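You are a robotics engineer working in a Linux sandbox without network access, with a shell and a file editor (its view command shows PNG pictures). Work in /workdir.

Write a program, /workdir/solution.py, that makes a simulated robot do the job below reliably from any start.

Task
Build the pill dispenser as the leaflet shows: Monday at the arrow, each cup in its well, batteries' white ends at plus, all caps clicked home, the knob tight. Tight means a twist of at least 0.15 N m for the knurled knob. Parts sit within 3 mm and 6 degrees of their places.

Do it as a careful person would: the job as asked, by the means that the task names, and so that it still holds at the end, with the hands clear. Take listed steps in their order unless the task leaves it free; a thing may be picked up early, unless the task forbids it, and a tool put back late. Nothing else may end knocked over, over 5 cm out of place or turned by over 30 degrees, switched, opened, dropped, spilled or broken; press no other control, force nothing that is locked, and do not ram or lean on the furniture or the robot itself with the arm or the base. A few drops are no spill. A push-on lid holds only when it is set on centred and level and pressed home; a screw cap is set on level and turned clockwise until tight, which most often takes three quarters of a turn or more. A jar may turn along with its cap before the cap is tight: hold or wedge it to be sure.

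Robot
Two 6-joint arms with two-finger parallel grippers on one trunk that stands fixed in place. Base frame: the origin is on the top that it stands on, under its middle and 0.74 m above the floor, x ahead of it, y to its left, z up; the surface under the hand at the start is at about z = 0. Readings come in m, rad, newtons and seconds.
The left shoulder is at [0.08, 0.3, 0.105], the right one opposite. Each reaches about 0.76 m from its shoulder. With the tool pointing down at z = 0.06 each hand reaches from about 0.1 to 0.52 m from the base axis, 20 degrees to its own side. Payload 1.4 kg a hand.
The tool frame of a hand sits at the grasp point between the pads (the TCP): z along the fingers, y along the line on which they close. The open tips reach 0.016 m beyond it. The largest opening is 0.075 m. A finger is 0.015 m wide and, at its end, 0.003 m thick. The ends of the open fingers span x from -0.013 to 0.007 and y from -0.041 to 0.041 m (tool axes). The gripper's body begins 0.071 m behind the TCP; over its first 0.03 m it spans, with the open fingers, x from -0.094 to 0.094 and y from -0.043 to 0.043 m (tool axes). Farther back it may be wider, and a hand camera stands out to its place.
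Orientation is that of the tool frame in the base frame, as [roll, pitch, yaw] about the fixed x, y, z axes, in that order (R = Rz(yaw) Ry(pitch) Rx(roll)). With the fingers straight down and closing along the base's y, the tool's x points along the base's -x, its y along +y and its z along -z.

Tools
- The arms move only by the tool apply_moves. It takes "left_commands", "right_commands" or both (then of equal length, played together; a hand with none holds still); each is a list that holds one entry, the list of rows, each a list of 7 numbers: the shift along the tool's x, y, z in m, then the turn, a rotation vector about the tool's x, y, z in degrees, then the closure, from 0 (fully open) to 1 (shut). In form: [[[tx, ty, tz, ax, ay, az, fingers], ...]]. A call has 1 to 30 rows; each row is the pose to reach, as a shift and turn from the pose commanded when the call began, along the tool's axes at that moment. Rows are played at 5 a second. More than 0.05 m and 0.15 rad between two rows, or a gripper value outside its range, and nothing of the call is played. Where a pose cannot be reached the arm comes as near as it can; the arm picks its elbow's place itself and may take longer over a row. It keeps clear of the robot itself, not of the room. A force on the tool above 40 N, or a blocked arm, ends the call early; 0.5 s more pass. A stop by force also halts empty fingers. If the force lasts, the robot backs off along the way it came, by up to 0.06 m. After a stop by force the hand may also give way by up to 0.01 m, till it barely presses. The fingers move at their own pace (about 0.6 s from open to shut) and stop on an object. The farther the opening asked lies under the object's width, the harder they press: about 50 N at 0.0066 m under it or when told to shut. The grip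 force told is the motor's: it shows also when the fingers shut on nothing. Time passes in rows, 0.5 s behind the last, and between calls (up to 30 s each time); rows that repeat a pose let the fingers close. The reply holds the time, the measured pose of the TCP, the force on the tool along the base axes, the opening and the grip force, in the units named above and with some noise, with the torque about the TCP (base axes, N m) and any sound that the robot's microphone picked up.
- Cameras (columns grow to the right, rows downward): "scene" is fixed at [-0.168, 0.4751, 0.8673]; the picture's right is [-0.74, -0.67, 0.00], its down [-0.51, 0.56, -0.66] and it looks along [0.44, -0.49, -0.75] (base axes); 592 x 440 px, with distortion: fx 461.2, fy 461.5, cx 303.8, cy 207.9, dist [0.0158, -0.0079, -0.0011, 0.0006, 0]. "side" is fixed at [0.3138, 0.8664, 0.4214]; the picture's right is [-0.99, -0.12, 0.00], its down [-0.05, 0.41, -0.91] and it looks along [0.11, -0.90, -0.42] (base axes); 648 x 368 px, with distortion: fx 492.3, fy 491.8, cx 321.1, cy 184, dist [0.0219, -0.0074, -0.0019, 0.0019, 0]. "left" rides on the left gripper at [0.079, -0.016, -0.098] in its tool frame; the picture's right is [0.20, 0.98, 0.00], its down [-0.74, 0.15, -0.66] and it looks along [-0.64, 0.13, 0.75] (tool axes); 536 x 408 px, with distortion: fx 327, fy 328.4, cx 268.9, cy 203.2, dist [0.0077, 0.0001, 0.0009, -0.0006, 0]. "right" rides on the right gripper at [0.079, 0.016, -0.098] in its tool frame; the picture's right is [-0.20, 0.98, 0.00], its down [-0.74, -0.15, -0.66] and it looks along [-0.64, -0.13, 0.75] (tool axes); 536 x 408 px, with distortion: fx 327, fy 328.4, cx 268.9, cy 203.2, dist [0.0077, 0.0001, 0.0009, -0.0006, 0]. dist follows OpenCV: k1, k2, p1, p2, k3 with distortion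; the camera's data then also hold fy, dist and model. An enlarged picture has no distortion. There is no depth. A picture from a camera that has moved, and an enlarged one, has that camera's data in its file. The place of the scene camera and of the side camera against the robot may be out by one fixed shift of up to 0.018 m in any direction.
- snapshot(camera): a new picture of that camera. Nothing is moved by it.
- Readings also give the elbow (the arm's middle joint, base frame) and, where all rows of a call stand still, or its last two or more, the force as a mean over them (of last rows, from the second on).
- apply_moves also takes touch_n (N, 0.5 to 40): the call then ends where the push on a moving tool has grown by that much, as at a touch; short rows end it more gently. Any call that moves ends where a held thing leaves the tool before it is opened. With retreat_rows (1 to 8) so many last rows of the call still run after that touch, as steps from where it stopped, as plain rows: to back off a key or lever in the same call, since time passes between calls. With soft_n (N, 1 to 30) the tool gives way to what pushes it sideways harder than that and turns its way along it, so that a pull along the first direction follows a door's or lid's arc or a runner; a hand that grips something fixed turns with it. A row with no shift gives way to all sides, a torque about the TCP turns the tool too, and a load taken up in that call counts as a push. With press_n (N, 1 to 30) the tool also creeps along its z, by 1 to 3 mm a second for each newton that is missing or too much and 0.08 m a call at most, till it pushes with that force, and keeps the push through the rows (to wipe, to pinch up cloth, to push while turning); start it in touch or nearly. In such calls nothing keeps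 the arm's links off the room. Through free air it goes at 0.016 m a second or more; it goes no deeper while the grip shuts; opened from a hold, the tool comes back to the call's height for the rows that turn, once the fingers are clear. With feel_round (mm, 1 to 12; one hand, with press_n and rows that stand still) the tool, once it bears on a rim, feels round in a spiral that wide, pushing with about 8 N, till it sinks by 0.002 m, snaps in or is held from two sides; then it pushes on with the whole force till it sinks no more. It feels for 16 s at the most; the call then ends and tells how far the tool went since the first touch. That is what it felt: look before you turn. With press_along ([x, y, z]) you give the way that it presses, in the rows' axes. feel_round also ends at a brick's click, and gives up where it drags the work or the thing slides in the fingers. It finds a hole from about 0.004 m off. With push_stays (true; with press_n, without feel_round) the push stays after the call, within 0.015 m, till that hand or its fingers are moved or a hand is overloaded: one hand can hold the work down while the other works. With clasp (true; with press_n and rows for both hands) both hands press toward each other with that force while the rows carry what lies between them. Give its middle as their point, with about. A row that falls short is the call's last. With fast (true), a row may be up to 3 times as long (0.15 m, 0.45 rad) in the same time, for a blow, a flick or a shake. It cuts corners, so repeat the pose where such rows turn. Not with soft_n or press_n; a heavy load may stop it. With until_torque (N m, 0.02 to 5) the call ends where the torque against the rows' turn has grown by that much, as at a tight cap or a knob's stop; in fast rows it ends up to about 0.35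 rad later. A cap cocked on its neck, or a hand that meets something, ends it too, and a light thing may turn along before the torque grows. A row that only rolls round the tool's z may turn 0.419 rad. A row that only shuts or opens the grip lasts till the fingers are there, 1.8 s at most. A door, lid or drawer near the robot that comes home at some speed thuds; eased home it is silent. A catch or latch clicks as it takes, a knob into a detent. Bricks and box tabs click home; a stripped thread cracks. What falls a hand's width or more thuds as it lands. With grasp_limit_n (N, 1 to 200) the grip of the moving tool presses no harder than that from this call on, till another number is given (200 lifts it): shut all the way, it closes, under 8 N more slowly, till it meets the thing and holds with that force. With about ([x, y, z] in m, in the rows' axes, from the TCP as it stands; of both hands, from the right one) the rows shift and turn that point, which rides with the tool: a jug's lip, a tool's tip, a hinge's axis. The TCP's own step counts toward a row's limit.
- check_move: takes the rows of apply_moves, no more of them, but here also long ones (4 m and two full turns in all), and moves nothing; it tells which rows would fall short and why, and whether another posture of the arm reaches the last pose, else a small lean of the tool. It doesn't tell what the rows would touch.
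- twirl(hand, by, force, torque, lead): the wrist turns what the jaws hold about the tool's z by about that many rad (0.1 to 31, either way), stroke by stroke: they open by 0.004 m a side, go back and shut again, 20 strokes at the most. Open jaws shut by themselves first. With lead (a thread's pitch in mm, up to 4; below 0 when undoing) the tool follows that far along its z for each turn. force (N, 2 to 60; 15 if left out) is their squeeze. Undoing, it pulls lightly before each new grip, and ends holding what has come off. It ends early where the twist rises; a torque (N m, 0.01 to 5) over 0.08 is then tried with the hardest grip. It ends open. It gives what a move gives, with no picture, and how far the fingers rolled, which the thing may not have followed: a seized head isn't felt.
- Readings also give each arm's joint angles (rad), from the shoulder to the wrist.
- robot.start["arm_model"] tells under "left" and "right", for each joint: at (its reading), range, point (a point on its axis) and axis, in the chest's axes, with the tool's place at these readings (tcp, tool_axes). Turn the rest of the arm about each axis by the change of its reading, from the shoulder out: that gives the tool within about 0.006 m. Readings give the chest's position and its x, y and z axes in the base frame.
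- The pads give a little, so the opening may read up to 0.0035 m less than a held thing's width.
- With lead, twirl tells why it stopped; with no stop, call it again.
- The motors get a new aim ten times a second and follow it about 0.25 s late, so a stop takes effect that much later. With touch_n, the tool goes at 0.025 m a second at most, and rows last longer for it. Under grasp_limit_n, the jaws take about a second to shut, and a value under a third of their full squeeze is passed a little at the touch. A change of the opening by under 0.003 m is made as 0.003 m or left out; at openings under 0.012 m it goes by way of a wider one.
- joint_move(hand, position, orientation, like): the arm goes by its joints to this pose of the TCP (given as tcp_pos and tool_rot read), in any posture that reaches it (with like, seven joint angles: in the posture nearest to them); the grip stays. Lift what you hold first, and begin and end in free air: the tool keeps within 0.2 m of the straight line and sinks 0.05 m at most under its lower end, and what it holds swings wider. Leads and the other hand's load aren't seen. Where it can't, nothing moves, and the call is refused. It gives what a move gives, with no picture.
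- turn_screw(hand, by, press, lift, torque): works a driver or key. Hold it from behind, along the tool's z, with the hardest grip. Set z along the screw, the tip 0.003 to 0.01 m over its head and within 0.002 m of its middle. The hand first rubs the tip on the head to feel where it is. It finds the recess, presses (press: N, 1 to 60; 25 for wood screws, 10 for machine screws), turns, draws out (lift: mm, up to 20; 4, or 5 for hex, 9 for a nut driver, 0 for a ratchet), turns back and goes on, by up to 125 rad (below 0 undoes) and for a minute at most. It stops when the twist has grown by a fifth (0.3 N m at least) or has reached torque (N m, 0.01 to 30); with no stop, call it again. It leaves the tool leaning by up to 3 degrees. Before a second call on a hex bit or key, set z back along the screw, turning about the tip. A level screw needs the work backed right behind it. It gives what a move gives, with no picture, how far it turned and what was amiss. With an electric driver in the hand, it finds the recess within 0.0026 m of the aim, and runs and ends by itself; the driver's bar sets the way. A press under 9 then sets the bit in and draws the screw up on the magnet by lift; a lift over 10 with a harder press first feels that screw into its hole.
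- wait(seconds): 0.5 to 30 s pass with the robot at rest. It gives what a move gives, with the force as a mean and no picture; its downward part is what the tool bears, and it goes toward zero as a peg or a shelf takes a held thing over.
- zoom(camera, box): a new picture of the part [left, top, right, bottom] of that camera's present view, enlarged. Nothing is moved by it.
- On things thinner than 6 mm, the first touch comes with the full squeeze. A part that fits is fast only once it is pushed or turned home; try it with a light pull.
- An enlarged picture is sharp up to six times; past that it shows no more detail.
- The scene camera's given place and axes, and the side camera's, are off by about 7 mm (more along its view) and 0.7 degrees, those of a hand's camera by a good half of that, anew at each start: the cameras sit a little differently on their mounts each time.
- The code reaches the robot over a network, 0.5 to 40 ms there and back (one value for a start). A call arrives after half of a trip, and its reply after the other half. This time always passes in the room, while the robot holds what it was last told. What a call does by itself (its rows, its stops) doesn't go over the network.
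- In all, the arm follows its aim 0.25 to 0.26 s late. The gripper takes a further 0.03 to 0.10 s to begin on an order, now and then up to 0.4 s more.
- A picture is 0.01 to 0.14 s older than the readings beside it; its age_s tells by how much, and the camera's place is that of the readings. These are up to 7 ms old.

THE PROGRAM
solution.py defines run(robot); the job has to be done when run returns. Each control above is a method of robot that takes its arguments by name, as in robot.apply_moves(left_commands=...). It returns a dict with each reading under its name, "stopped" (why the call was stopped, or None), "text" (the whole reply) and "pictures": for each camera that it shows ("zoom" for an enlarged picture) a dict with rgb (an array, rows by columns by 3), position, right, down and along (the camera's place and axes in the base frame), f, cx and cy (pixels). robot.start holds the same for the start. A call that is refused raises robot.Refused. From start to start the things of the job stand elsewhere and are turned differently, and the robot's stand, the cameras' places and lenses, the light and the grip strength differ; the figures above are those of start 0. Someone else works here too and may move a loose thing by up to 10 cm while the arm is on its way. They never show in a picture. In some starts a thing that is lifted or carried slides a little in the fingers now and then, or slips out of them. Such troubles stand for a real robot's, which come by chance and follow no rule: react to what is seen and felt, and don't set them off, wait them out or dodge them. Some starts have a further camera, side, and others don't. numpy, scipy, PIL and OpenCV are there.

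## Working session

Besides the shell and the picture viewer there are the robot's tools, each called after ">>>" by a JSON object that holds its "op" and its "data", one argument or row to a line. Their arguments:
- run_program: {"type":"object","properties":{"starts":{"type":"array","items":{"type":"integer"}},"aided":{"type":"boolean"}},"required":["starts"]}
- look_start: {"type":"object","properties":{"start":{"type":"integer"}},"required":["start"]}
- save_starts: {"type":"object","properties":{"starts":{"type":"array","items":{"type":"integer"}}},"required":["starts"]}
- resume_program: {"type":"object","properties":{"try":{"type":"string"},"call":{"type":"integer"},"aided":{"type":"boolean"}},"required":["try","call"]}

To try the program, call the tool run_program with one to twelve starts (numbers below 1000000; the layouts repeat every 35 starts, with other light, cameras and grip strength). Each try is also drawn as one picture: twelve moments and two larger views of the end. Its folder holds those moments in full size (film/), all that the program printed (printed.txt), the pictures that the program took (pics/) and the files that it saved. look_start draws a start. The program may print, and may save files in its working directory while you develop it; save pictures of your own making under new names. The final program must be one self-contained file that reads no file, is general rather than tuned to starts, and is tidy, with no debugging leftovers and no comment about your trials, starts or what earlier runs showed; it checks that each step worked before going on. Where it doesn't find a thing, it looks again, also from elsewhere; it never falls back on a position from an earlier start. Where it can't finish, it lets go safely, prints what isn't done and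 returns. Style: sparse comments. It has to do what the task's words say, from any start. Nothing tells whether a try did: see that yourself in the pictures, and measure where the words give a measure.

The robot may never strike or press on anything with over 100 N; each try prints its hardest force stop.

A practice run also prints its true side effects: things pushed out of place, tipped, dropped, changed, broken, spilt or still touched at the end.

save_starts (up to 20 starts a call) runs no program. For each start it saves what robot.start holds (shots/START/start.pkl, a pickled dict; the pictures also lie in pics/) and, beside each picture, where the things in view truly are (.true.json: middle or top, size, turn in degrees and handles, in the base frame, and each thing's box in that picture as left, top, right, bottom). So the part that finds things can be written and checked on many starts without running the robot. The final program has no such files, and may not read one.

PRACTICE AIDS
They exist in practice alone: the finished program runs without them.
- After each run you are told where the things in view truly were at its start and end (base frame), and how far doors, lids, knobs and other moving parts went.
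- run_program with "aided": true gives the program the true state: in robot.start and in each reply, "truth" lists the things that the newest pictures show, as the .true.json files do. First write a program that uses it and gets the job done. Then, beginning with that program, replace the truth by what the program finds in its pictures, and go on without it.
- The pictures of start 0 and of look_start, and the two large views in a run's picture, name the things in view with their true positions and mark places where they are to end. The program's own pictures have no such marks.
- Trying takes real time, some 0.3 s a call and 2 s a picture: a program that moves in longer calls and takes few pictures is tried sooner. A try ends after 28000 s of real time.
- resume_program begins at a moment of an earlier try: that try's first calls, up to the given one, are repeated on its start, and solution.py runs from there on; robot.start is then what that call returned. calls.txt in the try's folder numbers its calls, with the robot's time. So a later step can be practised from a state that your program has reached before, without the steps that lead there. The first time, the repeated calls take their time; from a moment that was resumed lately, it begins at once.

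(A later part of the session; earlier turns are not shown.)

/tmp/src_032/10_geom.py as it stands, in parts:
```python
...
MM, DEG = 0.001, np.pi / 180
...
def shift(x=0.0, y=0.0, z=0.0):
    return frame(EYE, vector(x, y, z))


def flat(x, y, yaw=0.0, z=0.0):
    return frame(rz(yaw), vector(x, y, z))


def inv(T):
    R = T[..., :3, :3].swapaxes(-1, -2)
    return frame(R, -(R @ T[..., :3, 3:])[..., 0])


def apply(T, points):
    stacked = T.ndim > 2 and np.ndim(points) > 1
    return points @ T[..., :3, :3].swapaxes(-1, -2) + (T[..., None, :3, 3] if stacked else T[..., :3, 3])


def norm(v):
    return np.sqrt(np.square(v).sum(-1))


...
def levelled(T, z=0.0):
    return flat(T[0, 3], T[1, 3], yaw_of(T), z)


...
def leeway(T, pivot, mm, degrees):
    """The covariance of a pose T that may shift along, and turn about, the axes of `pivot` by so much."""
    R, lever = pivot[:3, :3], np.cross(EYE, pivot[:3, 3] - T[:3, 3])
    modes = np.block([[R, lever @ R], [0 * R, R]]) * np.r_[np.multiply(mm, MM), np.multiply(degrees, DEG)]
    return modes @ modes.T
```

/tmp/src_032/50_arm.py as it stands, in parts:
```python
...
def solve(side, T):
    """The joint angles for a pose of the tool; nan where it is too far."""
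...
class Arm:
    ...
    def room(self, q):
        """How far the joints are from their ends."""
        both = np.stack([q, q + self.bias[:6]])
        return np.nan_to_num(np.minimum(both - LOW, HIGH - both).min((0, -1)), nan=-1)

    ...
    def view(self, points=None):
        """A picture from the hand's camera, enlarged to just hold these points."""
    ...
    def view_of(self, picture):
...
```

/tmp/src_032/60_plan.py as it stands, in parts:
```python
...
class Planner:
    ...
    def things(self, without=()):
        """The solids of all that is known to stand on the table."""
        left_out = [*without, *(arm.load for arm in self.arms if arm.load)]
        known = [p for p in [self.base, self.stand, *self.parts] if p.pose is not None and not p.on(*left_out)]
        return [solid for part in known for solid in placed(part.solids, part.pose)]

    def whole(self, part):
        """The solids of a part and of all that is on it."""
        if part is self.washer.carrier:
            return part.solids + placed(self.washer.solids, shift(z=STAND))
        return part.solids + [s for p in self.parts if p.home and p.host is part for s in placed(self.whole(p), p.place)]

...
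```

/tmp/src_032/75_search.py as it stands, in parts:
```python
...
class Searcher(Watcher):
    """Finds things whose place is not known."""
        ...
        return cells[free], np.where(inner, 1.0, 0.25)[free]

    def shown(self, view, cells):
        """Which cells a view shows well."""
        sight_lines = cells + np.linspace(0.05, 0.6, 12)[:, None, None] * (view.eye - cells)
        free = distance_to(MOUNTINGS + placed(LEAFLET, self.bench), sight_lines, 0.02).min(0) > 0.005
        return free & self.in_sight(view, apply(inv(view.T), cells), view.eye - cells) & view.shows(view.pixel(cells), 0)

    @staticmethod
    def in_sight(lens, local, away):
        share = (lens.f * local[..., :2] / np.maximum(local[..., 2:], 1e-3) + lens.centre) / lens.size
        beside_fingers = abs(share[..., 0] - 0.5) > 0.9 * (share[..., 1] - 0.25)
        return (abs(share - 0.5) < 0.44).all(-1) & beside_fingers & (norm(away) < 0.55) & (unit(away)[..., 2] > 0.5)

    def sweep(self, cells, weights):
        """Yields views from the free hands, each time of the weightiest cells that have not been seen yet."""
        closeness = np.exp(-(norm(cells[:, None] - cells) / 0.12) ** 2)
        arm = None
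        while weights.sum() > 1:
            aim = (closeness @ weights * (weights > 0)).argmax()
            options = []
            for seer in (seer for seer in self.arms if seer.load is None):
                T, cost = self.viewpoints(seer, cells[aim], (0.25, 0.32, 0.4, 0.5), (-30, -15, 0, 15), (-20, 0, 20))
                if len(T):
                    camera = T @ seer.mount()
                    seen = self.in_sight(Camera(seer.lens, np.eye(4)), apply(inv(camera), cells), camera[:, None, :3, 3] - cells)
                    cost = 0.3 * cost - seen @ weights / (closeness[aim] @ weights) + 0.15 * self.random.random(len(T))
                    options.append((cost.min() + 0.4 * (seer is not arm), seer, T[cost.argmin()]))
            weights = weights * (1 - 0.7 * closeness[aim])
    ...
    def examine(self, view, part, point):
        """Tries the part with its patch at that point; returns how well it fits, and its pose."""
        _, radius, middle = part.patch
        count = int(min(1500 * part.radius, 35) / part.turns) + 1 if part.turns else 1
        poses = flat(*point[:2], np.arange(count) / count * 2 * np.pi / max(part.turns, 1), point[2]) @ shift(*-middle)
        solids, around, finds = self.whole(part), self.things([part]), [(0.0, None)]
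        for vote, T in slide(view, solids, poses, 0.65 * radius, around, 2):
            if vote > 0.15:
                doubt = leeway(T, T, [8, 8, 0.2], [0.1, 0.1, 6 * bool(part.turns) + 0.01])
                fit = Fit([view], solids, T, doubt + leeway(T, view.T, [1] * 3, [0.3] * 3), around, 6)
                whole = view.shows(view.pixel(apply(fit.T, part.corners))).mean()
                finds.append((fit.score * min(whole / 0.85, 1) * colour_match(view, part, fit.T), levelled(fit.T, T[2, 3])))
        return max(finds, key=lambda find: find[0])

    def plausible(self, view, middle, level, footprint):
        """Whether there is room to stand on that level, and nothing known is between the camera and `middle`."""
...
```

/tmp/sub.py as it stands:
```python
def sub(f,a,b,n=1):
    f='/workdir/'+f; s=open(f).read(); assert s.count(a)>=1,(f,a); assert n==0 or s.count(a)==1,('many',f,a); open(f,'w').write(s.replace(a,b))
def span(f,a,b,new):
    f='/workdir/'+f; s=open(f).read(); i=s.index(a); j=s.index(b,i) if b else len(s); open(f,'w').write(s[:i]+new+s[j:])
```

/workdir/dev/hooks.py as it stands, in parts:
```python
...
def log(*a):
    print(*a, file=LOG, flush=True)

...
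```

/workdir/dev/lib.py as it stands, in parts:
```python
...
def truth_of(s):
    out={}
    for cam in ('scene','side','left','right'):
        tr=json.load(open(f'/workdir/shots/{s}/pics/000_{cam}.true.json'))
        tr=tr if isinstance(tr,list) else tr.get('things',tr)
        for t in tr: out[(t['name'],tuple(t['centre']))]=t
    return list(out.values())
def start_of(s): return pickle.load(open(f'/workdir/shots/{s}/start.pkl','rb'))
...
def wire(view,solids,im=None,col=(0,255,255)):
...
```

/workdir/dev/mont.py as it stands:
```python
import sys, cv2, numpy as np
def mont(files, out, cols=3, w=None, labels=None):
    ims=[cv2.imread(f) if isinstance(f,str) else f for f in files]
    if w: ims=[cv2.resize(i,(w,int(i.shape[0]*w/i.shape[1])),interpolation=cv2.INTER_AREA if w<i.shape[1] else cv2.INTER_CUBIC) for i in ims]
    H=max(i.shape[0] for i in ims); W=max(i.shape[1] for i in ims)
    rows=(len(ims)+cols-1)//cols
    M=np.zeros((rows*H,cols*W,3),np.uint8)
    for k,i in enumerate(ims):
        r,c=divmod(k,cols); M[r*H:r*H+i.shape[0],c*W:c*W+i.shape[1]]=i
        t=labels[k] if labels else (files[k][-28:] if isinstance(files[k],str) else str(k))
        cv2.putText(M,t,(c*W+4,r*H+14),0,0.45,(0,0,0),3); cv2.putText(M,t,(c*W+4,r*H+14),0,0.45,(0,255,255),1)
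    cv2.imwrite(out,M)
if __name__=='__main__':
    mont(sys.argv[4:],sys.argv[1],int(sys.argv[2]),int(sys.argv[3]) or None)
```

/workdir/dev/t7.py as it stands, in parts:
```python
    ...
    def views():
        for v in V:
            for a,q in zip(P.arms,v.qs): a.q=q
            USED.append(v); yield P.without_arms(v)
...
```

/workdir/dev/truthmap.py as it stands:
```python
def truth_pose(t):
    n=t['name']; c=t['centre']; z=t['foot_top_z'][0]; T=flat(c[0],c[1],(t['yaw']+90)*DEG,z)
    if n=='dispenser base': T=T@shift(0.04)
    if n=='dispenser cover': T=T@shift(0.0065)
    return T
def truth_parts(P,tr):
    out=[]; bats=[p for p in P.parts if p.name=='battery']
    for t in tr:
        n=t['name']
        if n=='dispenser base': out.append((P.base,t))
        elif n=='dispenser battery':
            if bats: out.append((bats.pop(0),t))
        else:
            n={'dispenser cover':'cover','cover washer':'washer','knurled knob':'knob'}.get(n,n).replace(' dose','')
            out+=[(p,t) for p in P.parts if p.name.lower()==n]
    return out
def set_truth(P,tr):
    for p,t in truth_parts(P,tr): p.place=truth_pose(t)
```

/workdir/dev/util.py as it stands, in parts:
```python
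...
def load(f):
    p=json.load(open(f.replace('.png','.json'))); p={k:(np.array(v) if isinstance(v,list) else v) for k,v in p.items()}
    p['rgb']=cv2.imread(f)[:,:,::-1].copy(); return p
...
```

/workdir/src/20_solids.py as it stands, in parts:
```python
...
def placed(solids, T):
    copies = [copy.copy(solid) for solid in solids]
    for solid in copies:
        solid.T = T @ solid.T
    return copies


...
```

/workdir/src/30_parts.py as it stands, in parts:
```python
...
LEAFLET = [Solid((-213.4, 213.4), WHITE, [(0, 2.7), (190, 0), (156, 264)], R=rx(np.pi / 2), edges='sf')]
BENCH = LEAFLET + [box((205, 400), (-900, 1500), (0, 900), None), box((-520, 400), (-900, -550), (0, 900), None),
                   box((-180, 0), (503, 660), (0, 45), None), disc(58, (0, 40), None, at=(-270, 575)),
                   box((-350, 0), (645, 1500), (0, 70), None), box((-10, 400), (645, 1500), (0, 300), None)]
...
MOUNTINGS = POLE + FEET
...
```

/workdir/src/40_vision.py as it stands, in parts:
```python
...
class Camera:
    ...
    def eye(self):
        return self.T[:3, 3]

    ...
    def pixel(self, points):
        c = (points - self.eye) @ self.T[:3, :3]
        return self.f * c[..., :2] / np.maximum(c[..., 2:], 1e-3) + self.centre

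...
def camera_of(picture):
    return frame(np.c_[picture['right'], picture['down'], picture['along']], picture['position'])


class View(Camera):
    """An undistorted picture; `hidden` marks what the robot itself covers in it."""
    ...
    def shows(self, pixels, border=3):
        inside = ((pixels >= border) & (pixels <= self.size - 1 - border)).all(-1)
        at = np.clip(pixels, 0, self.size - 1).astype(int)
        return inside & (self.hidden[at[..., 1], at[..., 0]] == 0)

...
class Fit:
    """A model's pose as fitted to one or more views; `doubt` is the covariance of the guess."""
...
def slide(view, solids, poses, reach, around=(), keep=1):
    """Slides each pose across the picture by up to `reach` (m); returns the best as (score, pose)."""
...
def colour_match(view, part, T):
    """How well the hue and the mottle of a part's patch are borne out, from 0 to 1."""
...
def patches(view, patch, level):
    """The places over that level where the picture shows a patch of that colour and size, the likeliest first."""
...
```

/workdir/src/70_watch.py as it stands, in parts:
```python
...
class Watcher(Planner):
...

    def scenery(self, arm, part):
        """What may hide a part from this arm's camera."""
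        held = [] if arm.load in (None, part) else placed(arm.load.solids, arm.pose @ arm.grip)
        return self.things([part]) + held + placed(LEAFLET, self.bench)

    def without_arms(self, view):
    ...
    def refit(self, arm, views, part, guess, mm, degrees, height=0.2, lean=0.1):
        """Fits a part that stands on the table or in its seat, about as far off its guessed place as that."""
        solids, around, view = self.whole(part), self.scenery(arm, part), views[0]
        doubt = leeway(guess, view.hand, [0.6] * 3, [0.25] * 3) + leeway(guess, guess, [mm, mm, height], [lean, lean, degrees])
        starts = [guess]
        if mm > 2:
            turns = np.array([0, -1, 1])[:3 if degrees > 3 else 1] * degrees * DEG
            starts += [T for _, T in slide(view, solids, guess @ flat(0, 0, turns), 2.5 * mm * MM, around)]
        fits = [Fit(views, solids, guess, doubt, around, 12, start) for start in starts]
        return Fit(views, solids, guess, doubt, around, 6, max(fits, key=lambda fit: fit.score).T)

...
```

```bash
cd /workdir && ls runs/032_start60/pics | head -40 | tr '\n' ' '; grep -n zoom runs/032_start60/calls.txt | head -40 | cut -c1-100 | tr '\n' ';'; python dev/mont.py v/a.jpg 3 640 runs/032_start77/fit_260a_washer.jpg runs/032_start77/fit_260a_base.jpg runs/032_start60/pics/009_zoom.png runs/032_start71/pics/009_zoom.png runs/032_start71/pics/008_zoom.png runs/032_start60/pics/008_zoom.png
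```

```text
000_left.json 000_left.png 000_right.json 000_right.png 000_scene.json 000_scene.png 000_side.json 000_side.png 001_zoom.json 001_zoom.png 009_zoom.json 009_zoom.png 010_zoom.json 010_zoom.png 015_zoom.json 015_zoom.png 020_zoom.json 020_zoom.png 025_zoom.json 025_zoom.png 029_zoom.json 029_zoom.png 034_zoom.json 034_zoom.png 042_zoom.json 042_zoom.png 047_zoom.json 047_zoom.png 056_zoom.json 056_zoom.png 064_zoom.json 064_zoom.png 073_zoom.json 073_zoom.png 078_zoom.json 078_zoom.png 083_zoom.json 083_zoom.png 091_zoom.json 091_zoom.png 1:1 0.1 s zoom;8:8 5.2 s zoom;9:9 7.2 s zoom;13:13 11.6 s zoom;17:17 17.2 s zoom;21:21 23.4 s zoom;25:25 27.9 s zoom;29:29 33.1 s zoom;36:36 39.6 s zoom;40:40 44.1 s zoom;47:47 55.1 s zoom;54:54 65.3 s zoom;61:61 74.7 s zoom;65:65 80.6 s zoom;69:69 87.0 s zoom;76:76 94.3 s zoom;80:80 100.4 s zoom;84:84 106.0 s zoom;85:85 108.1 s zoom;89:89 110.5 s zoom;96:96 117.6 s zoom;100:100 122.8 s zoom;104:104 126.2 s zoom;108:108 130.7 s zoom;115:115 137.2 s zoom;119:119 143.5 s zoom;127:127 154.4 s zoom;133:133 163.2 s zoom;137:137 170.2 s zoom;142:142 179.2 s zoom;149:149 187.6 s zoom;156:156 197.7 s zoom;163:163 203.8 s zoom;167:167 210.9 s zoom;174:174 219.1 s zoom;178:178 225.5 s zoom;182:182 233.3 s zoom;186:186 239.5 s zoom;190:190 242.8 s zoom;194:194 249.2 s zoom;[ WARN:0@0.057] global loadsave.cpp:275 findDecoder imread_('runs/032_start60/pics/008_zoom.png'): can't open/read file: check file path/integrity
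Traceback (most recent call last):
  File "/workdir/dev/mont.py", line 14, in <module>
    mont(sys.argv[4:],sys.argv[1],int(sys.argv[2]),int(sys.argv[3]) or None)
    ~~~~^^^^^^^^^^^^^^^^^^^^^^^^^^^^^^^^^^^^^^^^^^^^^^^^^^^^^^^^^^^^^^^^^^^^
  File "/workdir/dev/mont.py", line 4, in mont
    if w: ims=[cv2.resize(i,(w,int(i.shape[0]*w/i.shape[1])),interpolation=cv2.INTER_AREA if w<i.shape[1] else cv2.INTER_CUBIC) for i in ims]
                                   ^^^^^^^
AttributeError: 'NoneType' object has no attribute 'shape'
```

```bash
cd /workdir && python dev/mont.py v/a.jpg 3 640 runs/032_start77/fit_260a_washer.jpg runs/032_start60/pics/009_zoom.png runs/032_start60/pics/010_zoom.png $(ls runs/032_start71/pics/*zoom.png | sed -n 2,4p)
```

```text
(no output)
```

View /workdir/v/a.jpg

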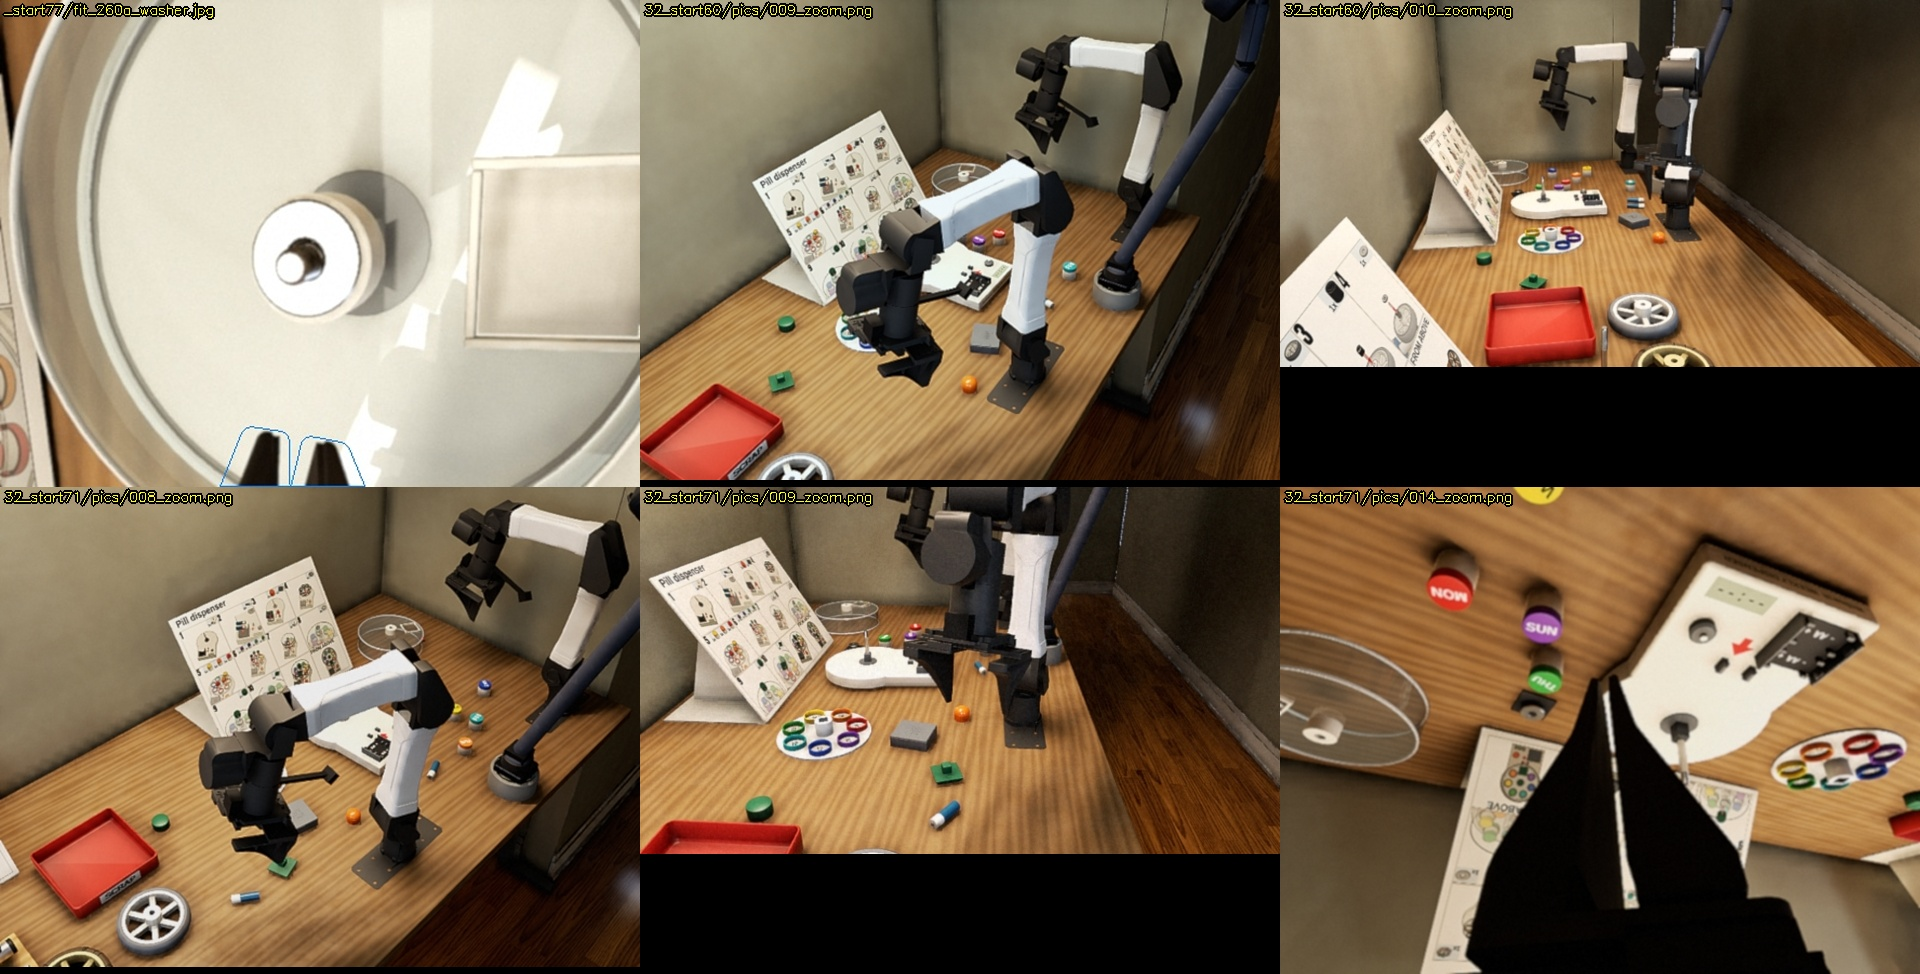

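```bash
cd /workdir && ls shots | tr '\n' ' '; cat runs/032_start71/pics/014_zoom.json; sed -n 1,60p dev/fake.py; grep -h "^bench" runs/032_start{60,71}/log.txt runs/031_start41/log.txt
```

```text
0 1 10 11 12 13 14 15 16 17 18 19 2 20 21 22 23 24 25 26 27 28 29 3 30 31 32 33 34 4 5 6 7 8 9 {"position": [0.103, -0.0932, 0.2642], "right": [-0.3538, 0.9329, 0.0667], "down": [0.5472, 0.1486, 0.8238], "along": [0.7586, 0.3279, -0.563], "f": 328.7, "cx": 268.4, "cy": 203.6, "age_s": 0.018}"""Kinematic stand-in: checks grips, views and routes on all layouts."""
exec(open('/workdir/dev/lib.py').read())
exec(open('/workdir/dev/truthmap.py').read())
BEN=pickle.load(open('/workdir/dev/benches.pkl','rb'))
class R: pass
class FFit:
    def __init__(s,T): s.T,s.score,s.count=T,0.9,100
    def seen(s,v): return 0.9
class FView: pass
def fplay(arm,path,gap=None,**o):
    arm.rows=getattr(arm,'rows',0)+len(path); arm.calls=getattr(arm,'calls',0)+1
    arm.q=np.array(path[-1]); arm.command=arm.reading=skeleton(arm.side,arm.q)[1]; arm.cut_short=arm.stopped='until_torque' in o
    if gap is not None: arm.gap=gap if gap>0 else arm.expect; arm.closure=1-arm.gap/OPEN
def fview(arm,points=None):
    v=FView(); v.hand=arm.pose; v.picture=None; v.q=arm.q; return v
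_src=open('/workdir/dev/t10.py').read(); exec(_src[_src.index('def prep'):_src.index('bd=')]+_src[_src.index('def cyl'):_src.index('K=list')])
PF={'px': 21.0, 'py': 95.4, 'ph': 37.2, 'pm': 20.9, 'r1': 31.5, 'h1': 97.9, 'm1': 12.1, 'sr': 41.9, 'sz': 109.3, 'sl': 0.01, 'sm': 30.7, 'um': 38.2, 'tr': 72.2, 'th': 82.4, 'tm': -11.9, 'pr': 2.4, 'cx': 77.9, 'cy': 16.3, 'cz': -109.2, 'cr': 21.3, 'dx': -33.6, 'dz': -75.0, 'dr': -218.5, 'palm': 7.7, 'bx': -25.6, 'wr': -89.8}
def frefusals(arm,path,gap=None):
    arm.checks=getattr(arm,'checks',0)+1; n=len(path)
    return list(np.flatnonzero(~(model(PF,prep(np.full(n,arm.side),np.asarray(path),np.full(n,gap or OPEN*(1-arm.closure))))>float(os.environ.get('SAFE',3)))))
Arm.refusals=frefusals
Arm.play=fplay; Arm.view=fview; Arm.find_fingers=lambda a,p:None; Arm.view_of=lambda a,p:fview(a); Arm.push=lambda a,f:setattr(a,'clicks',a.clicks+1)
class Fake(Job):
    def refit(s,arm,views,part,guess,*a): return FFit(guess)
    def shut(s,arm,part,width,*a): arm.gap=width-MM
    def is_seated(s,*a): return True
    def take_anyhow(s,part): s.anyhow=getattr(s,'anyhow',[])+[part.name[:7]+('*' if s.holder(part) else '')]; Job.take_anyhow(s,part)
    def put_down(s,arm,pose): s.downs=getattr(s,'downs',0)+1; Job.put_down(s,arm,pose)
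    def locate(s,part): pass
    def inspect(s,part): s.look_at(part)
    def note_trouble(s,e): pass
    def refit_grip(s,arm,views,*a): return FFit(arm.pose@arm.grip)
    def relocate(s,arm,view,part,reach): return FFit(part.pose)
    def note(s,*a): return True
    def without_arms(s,v): return v
    def height_over(s,*a): return 0
def make(s,cls=None):
    r=R(); r.start=start_of(s); P=(cls or Fake)(r); set_truth(P,truth_of(s))
    for a in P.arms: a.lag=a.lag*0
    P.bench=flat(0.473 if s in(15,18) else 0.523,np.round((BEN[s]+0.01)/0.05)*0.05-0.01); P.room=MOUNTINGS+placed(BENCH,P.bench)
    for p in P.parts:
        if p.place is None:
            c=[flat(x,P.bench[1,3]+y) for x,y in((0.5,0.42),(0.42,0.42),(0.4,0.35),(0.3,0.3))] if p.name=='knob' else [flat(0.45,P.bench[1,3]-0.17,0,0.012)]
            p.place=max(c,key=lambda T:distance_to(P.obstacles(),T[None,:3,3],0.06)[0])
    P.stand.place=levelled(P.washer.place)
    return P
if __name__=='__main__':
  import traceback
  for s in map(int,sys.argv[1:]) if len(sys.argv)>1 else range(35):
    P=make(s); out=[]; t0=time.time()
    def attempt(name,f):
        try: f()
        except Trouble as e:
            tb=[x.name for x in traceback.extract_tb(sys.exc_info()[2])][2:]
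            out.append('%s: %s %s'%(name,e,'>'.join(tb)))
            pickle.dump((s,[(a.q,a.gap,None if a.load is None else P.parts.index(a.load),a.grip) for a in P.arms],[(p.place,p.home) for p in P.parts],getattr(P,'last_route',None)),open('/tmp/fail_%d_%s.pkl'%(s,name.replace(' ','')),'wb'))
            for a in P.arms:
                a.load=None; fplay(a,[a.joints_for(P.rest_pose(a))])
    _route=P.route
    def route(arm,goal,gap,*a): P.last_route=(P.arms.index(arm),goal,gap); return _route(arm,goal,gap,*a)
bench [526.23 140.33] 0.384356863243992 1
bench [524.41 140.29] 0.42686632049096956 1
bench [515.1  -44.04] -0.590921069298487 views 21 misfit 2.809204208481314 1
```

```bash
cd /workdir && export OMP_NUM_THREADS=1 OPENBLAS_NUM_THREADS=1; cat > dev/t21.py <<'E'
exec(open('/workdir/dev/lib.py').read())
exec(open('/workdir/dev/truthmap.py').read())
class R: pass
def pic_of(f):
    d=json.load(open(f.replace('.png','.json'))); d['rgb']=cv2.imread(f)[:,:,::-1].copy(); return d
def searcher(run):
    s=int(run.split('start')[1])%35; r=R(); r.start=start_of(s); P=Searcher(r)
    b=[l for l in open(f'/workdir/runs/{run}/log.txt') if l.startswith('bench')][0].replace('[',' ').replace(']',' ').split()
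    P.bench=flat(float(b[1])*MM,float(b[2])*MM,float(b[3])*DEG); P.room=MOUNTINGS+placed(BENCH,P.bench)
    return P,[truth_pose(t) for t in truth_of(s) if t['name']=='dispenser base'][0]
def hand_view(P,d):
    best=None
    for a in P.arms:
        q=solve(a.side,camera_of(d)@inv(a.nominal_mount))
        if d['rgb'].shape[:2]==a.lens['rgb'].shape[:2] and a.room(q)>-0.02 and (best is None or abs(d['position'][1]-0.3*a.side)<abs(d['position'][1]-0.3*best.side)): best=a
    if best is None: return None
    best.gap=0.004; return best.view_of(d)
if __name__=='__main__':
  for run in sys.argv[1:]:
    P,true=searcher(run); part=P.base; files=[]
    for f in sorted(glob.glob(f'/workdir/runs/{run}/pics/*zoom.png'))[:20]:
        d=pic_of(f); v=View(d) if d['rgb'].shape[1]!=536 else hand_view(P,d)
        if v is None: continue
        mid=apply(true,part.patch[2]); whole=v.shows(v.pixel(apply(true,part.corners))).mean()
        pts=patches(v,part.patch,0.0); ok=[p for p in pts if P.plausible(v,p,0,p[None])]
        res=[P.examine(v,part,p) for p in ok[:3]]
        print(run,f[-12:],'whole %.2f'%whole,'patches',[int(norm(p-mid)/MM) for p in pts],'ok',[int(norm(p-mid)/MM) for p in ok],[(round(s,2),None if T is None else int(norm((T-true)[:3,3])/MM)) for s,T in res],flush=True)
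        if whole>0.5: files.append('/tmp/b_%s_%s.jpg'%(run,f[-12:-9])); cv2.imwrite(files[-1],wire(v,placed(part.solids[:3],true)))
E
rm -f /tmp/b_*; python dev/t21.py 032_start60 & python dev/t21.py 032_start71 > /tmp/o2; wait; cat /tmp/o2; python dev/mont.py v/a.jpg 4 480 $(ls /tmp/b_* | head -16)
```

```text
032_start60 001_zoom.png whole 1.00 patches [53, 279, 398, 599, 323, 450, 559] ok [53, 323] [(np.float64(0.44), 31), (np.float64(0.29), 374)]
032_start60 009_zoom.png whole 1.00 patches [279, 355, 637, 77, 371, 225, 450, 559] ok [355, 77, 225] [(np.float64(0.29), 391), (np.float64(0.51), 30), (0.0, None)]
032_start60 010_zoom.png whole 1.00 patches [700, 652] ok [] []
032_start60 015_zoom.png whole 0.71 patches [53, 373] ok [53, 373] [(np.float64(0.19), 25), (np.float64(0.24), 442)]
032_start60 020_zoom.png whole 0.00 patches [320] ok [320] [(np.float64(0.08), 407)]
032_start60 025_zoom.png whole 0.02 patches [207] ok [207] [(np.float64(0.1), 226)]
032_start60 029_zoom.png whole 0.43 patches [25, 316, 270] ok [25, 316, 270] [(np.float64(0.3), 34), (0.0, None), (np.float64(0.1), 218)]
032_start60 034_zoom.png whole 0.00 patches [700] ok [700] [(0.0, None)]
032_start60 042_zoom.png whole 0.02 patches [245, 255] ok [245, 255] [(np.float64(0.15), 278), (0.0, None)]
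032_start60 047_zoom.png whole 0.17 patches [150, 373] ok [150, 373] [(np.float64(0.2), 109), (np.float64(0.28), 369)]
032_start60 056_zoom.png whole 0.00 patches [] ok [] []
032_start60 064_zoom.png whole 0.50 patches [74, 270, 490, 323] ok [74, 270] [(np.float64(0.18), 33), (np.float64(0.19), 276)]
032_start60 073_zoom.png whole 0.00 patches [392] ok [] []
032_start60 078_zoom.png whole 0.00 patches [738] ok [] []
032_start60 083_zoom.png whole 0.31 patches [109] ok [109] [(np.float64(0.22), 193)]
032_start60 091_zoom.png whole 0.00 patches [617, 373] ok [373] [(np.float64(0.09), 385)]
032_start60 096_zoom.png whole 0.00 patches [344] ok [] []
032_start60 101_zoom.png whole 1.00 patches [279, 355, 637, 77, 371, 225, 450, 559] ok [355, 77, 225] [(np.float64(0.28), 391), (np.float64(0.51), 30), (0.0, None)]
032_start60 102_zoom.png whole 1.00 patches [700, 652] ok [] []
032_start60 106_zoom.png whole 0.81 patches [53, 283] ok [53, 283] [(np.float64(0.44), 20), (np.float64(0.2), 368)]
032_start71 001_zoom.png whole 1.00 patches [48, 357, 293, 588, 330, 746, 619, 359, 916] ok [48, 330, 359] [(np.float64(0.34), 23), (np.float64(0.27), 353), (np.float64(0.29), 347)]
032_start71 008_zoom.png whole 1.00 patches [93, 276, 175, 633, 343, 619, 728, 382] ok [93, 175, 382] [(np.float64(0.35), 24), (np.float64(0.22), 108), (np.float64(0.29), 354)]
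032_start71 009_zoom.png whole 1.00 patches [328] ok [328] [(np.float64(0.25), 346)]
032_start71 014_zoom.png whole 0.91 patches [39, 281] ok [39, 281] [(np.float64(0.48), 6), (np.float64(0.28), 230)]
032_start71 022_zoom.png whole 0.00 patches [305, 512] ok [305, 512] [(np.float64(0.09), 278), (0.0, None)]
032_start71 028_zoom.png whole 0.01 patches [364] ok [364] [(np.float64(0.12), 337)]
032_start71 032_zoom.png whole 0.41 patches [36, 330] ok [36] [(np.float64(0.16), 1)]
032_start71 041_zoom.png whole 0.00 patches [253] ok [253] [(np.float64(0.12), 266)]
032_start71 049_zoom.png whole 0.00 patches [704] ok [704] [(0.0, None)]
032_start71 056_zoom.png whole 0.00 patches [255, 359] ok [359] [(np.float64(0.21), 347)]
032_start71 061_zoom.png whole 0.59 patches [114, 308] ok [114, 308] [(np.float64(0.13), 182), (np.float64(0.07), 355)]
032_start71 070_zoom.png whole 0.00 patches [563] ok [563] [(0.0, None)]
032_start71 078_zoom.png whole 0.14 patches [237] ok [237] [(np.float64(0.18), 262)]
032_start71 083_zoom.png whole 0.61 patches [36, 186] ok [36] [(np.float64(0.29), 7)]
032_start71 091_zoom.png whole 0.00 patches [836, 564] ok [] []
032_start71 099_zoom.png whole 0.00 patches [359, 357, 601] ok [359] [(np.float64(0.22), 354)]
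032_start71 003_zoom.png whole 0.00 patches [] ok [] []
032_start71 007_zoom.png whole 0.00 patches [234] ok [] []
032_start71 041_zoom.png whole 0.00 patches [] ok [] []
032_start71 056_zoom.png whole 0.00 patches [] ok [] []
```

View /workdir/v/a.jpg

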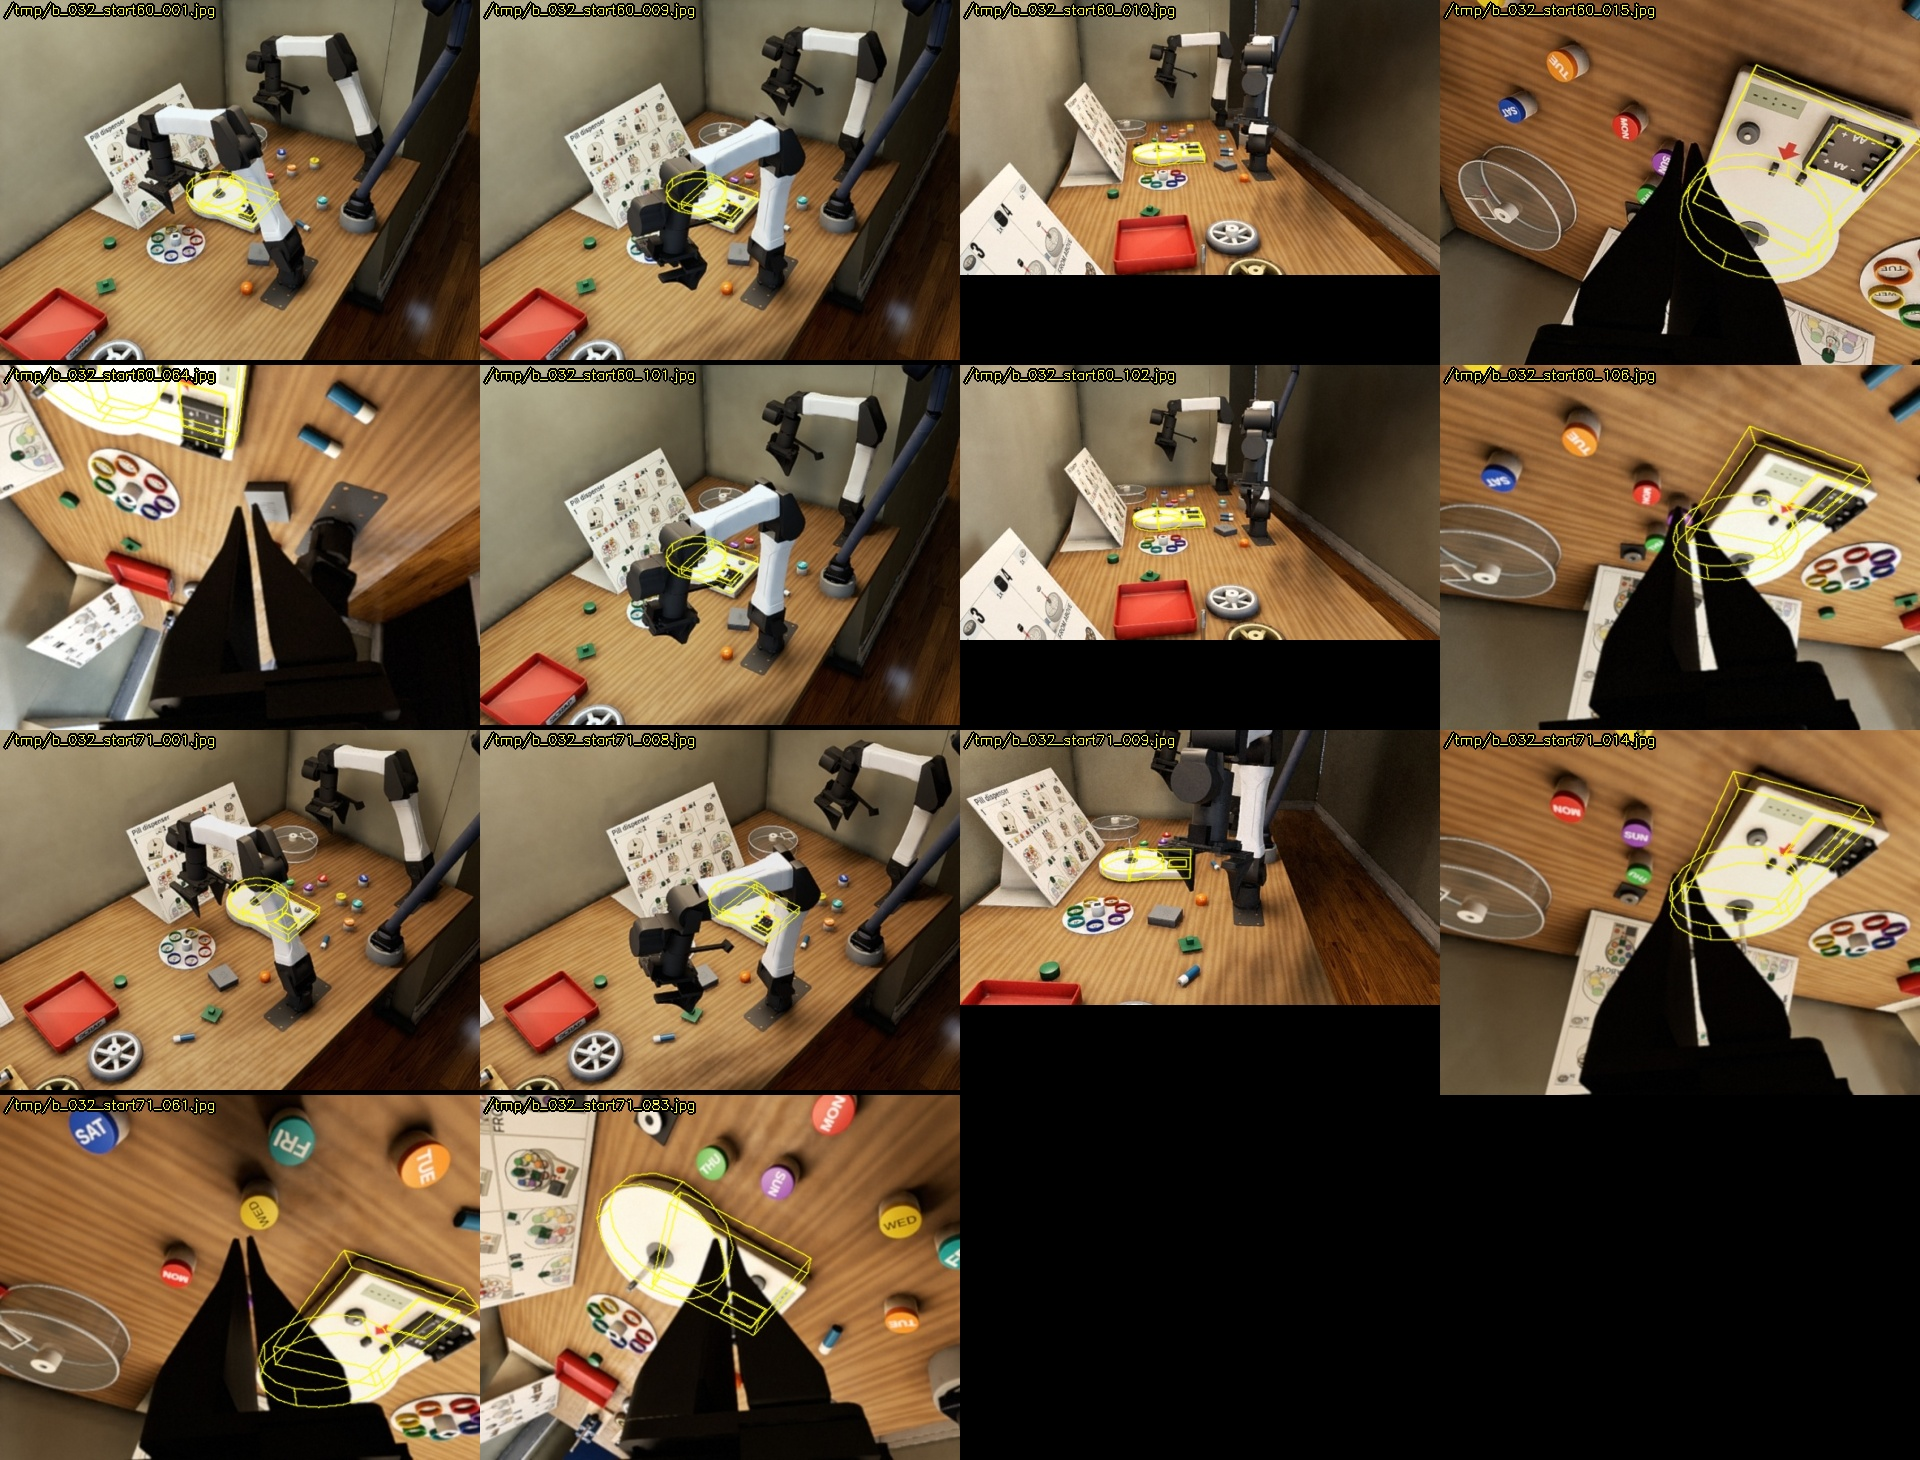

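```bash
cd /workdir && export OMP_NUM_THREADS=1 OPENBLAS_NUM_THREADS=1; python - <<'E'
exec(open('/workdir/dev/sub.py').read())
span('src/70_watch.py',"    def relocate(","    def refit(",'''    @staticmethod
    def loose_fit(view, solids, T, around):
        """Fits a large model, with slack for an arm whose errors are not known yet."""
        doubt = leeway(T, view.T, [2] * 3, [5] * 3) + leeway(T, T, [20, 20, 10], [1, 1, 10])
        return Fit([view], solids, T, doubt, around, 8, Fit([view], solids, T, doubt, around, 14).T)

    def relocate(self, arm, view, part, reach):
        solids, around = self.whole(part), self.scenery(arm, part)
        starts = slide(view, solids, part.pose @ flat(0, 0, np.array([0, -8, 8]) * DEG), reach, around, 2)
        return max((self.loose_fit(view, solids, T, around) for _, T in starts), key=lambda fit: fit.score,
                   default=Fit([], solids, part.pose, np.eye(6)))

''')
span('src/75_search.py',"            if vote > 0.15:","        return max(finds, key",'''            if vote < 0.15:
                continue
            if part is self.base:
                fit = self.loose_fit(view, solids, T, around)
            else:
                doubt = leeway(T, T, [8, 8, 0.2], [0.1, 0.1, 6 * bool(part.turns) + 0.01])
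                fit = Fit([view], solids, T, doubt + leeway(T, view.T, [1] * 3, [0.3] * 3), around, 6)
            shown = view.shows(view.pixel(apply(fit.T, part.corners))).mean() / (0.6 if part is self.base else 0.85)
            finds.append((fit.score * min(shown, 1) * colour_match(view, part, fit.T), levelled(fit.T, T[2, 3])))
''')
sub('src/70_watch.py','''    def scenery(self, arm, part):
        """What may hide a part from this arm's camera."""
        held = [] if arm.load in (None, part) else placed(arm.load.solids, arm.pose @ arm.grip)
        return self.things([part]) + held + placed(LEAFLET, self.bench)
''','''    def scenery(self, arm, part, raised=0.0):
        """What may hide a part from this arm's camera, if the arm has to reckon with the table as raised by so much."""
        held = [] if arm.load in (None, part) else placed(arm.load.solids, arm.pose @ arm.grip)
        return placed(self.things([part]), shift(z=raised)) + held + placed(LEAFLET, self.bench)
''')
sub('src/70_watch.py',"solids, around, view = self.whole(part), self.scenery(arm, part), views[0]","solids, around, view = self.whole(part), self.scenery(arm, part, (guess - part.pose)[2, 3]), views[0]")
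E
python dev/t21.py 032_start60 | sed 's/np.float64//g; s/patches.*ok/ok/' > /tmp/o1 & python dev/t21.py 032_start71 | sed 's/np.float64//g; s/patches.*ok/ok/' > /tmp/o2; wait; cat /tmp/o1 /tmp/o2 | grep -v "\[\] \[\]"
```

```text
032_start60 001_zoom.png whole 1.00 ok [53, 323] [((0.45), 26), ((0.3), 374)]
032_start60 009_zoom.png whole 1.00 ok [355, 77, 225] [((0.29), 379), ((0.52), 22), (0.0, None)]
032_start60 015_zoom.png whole 0.71 ok [53, 373] [((0.35), 22), ((0.31), 433)]
032_start60 020_zoom.png whole 0.00 ok [320] [((0.14), 420)]
032_start60 025_zoom.png whole 0.02 ok [207] [((0.17), 224)]
032_start60 029_zoom.png whole 0.43 ok [25, 316, 270] [((0.75), 13), (0.0, None), ((0.11), 228)]
032_start60 034_zoom.png whole 0.00 ok [700] [(0.0, None)]
032_start60 042_zoom.png whole 0.02 ok [245, 255] [((0.23), 277), (0.0, None)]
032_start60 047_zoom.png whole 0.17 ok [150, 373] [((0.22), 104), ((0.37), 369)]
032_start60 064_zoom.png whole 0.50 ok [74, 270] [((0.32), 30), ((0.2), 278)]
032_start60 083_zoom.png whole 0.31 ok [109] [((0.29), 190)]
032_start60 091_zoom.png whole 0.00 ok [373] [((0.28), 362)]
032_start60 101_zoom.png whole 1.00 ok [355, 77, 225] [((0.28), 391), ((0.53), 22), (0.0, None)]
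032_start60 106_zoom.png whole 0.81 ok [53, 283] [((0.67), 13), ((0.21), 366)]
032_start71 001_zoom.png whole 1.00 ok [48, 330, 359] [((0.37), 26), ((0.29), 360), ((0.29), 347)]
032_start71 008_zoom.png whole 1.00 ok [93, 175, 382] [((0.35), 23), ((0.25), 109), ((0.3), 355)]
032_start71 009_zoom.png whole 1.00 ok [328] [((0.26), 355)]
032_start71 014_zoom.png whole 0.91 ok [39, 281] [((0.69), 9), ((0.27), 230)]
032_start71 022_zoom.png whole 0.00 ok [305, 512] [((0.15), 280), (0.0, None)]
032_start71 028_zoom.png whole 0.01 ok [364] [((0.2), 336)]
032_start71 032_zoom.png whole 0.41 ok [36] [((0.65), 5)]
032_start71 041_zoom.png whole 0.00 ok [253] [((0.13), 264)]
032_start71 049_zoom.png whole 0.00 ok [704] [(0.0, None)]
032_start71 056_zoom.png whole 0.00 ok [359] [((0.41), 350)]
032_start71 061_zoom.png whole 0.59 ok [114, 308] [((0.21), 181), ((0.11), 355)]
032_start71 070_zoom.png whole 0.00 ok [563] [(0.0, None)]
032_start71 078_zoom.png whole 0.14 ok [237] [((0.21), 264)]
032_start71 083_zoom.png whole 0.61 ok [36] [((0.68), 6)]
032_start71 099_zoom.png whole 0.00 ok [359] [((0.37), 364)]
```

```bash
cd /workdir && grep -n "!!.*play" runs/0*/log.txt | cut -c1-190; echo; grep -il "slip\|left the tool\|leaves the tool" runs/0*/log.txt | head -30 | tr '\n' ' '; echo; grep -ih "slip\|left the tool\|leaves the tool" runs/0*/log.txt | cut -c1-260 | head; ls runs | cut -c1-3 | uniq -c | tr '\n' ' '
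```

```text
runs/031_start36/log.txt:360:!! Lost('the cover is not where it was') persist>fit_in>insert>approach>lower>glide>follow>follow>play call 1170
runs/031_start42/log.txt:622:!! Lost('the washer is not where it was') persist>fit_in>insert>lower>glide>follow>follow>play call 1781
runs/031_start44/log.txt:448:!! Lost('the cover is not where it was') persist>fit_in>fetch>rise>glide>follow>follow>play call 1356
runs/032_start75/log.txt:30:!! Lost('the cover is not where it was') persist>fit_in>fetch>rise>glide>follow>follow>play call 171

runs/031_start36/log.txt runs/031_start42/log.txt runs/031_start44/log.txt runs/032_start75/log.txt 
   [1170 apply_moves] stopped in row 1 (right hand): the held thing left the tool; the commanded pose is now the measured one
   [1781 apply_moves] stopped in row 1 (left hand): the held thing left the tool; the commanded pose is now the measured one
   [1356 apply_moves] stopped in row 4 (right hand): the held thing left the tool; the commanded pose is now the measured one
   [171 apply_moves] stopped in row 5 (right hand): the held thing left the tool; the commanded pose is now the measured one
      2 007       2 008       1 009       8 017       4 018       1 019       1 020       1 021      12 022       1 023      10 024       1 025       1 026       1 027       1 028       1 029       1 030      12 031      12 032 
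```

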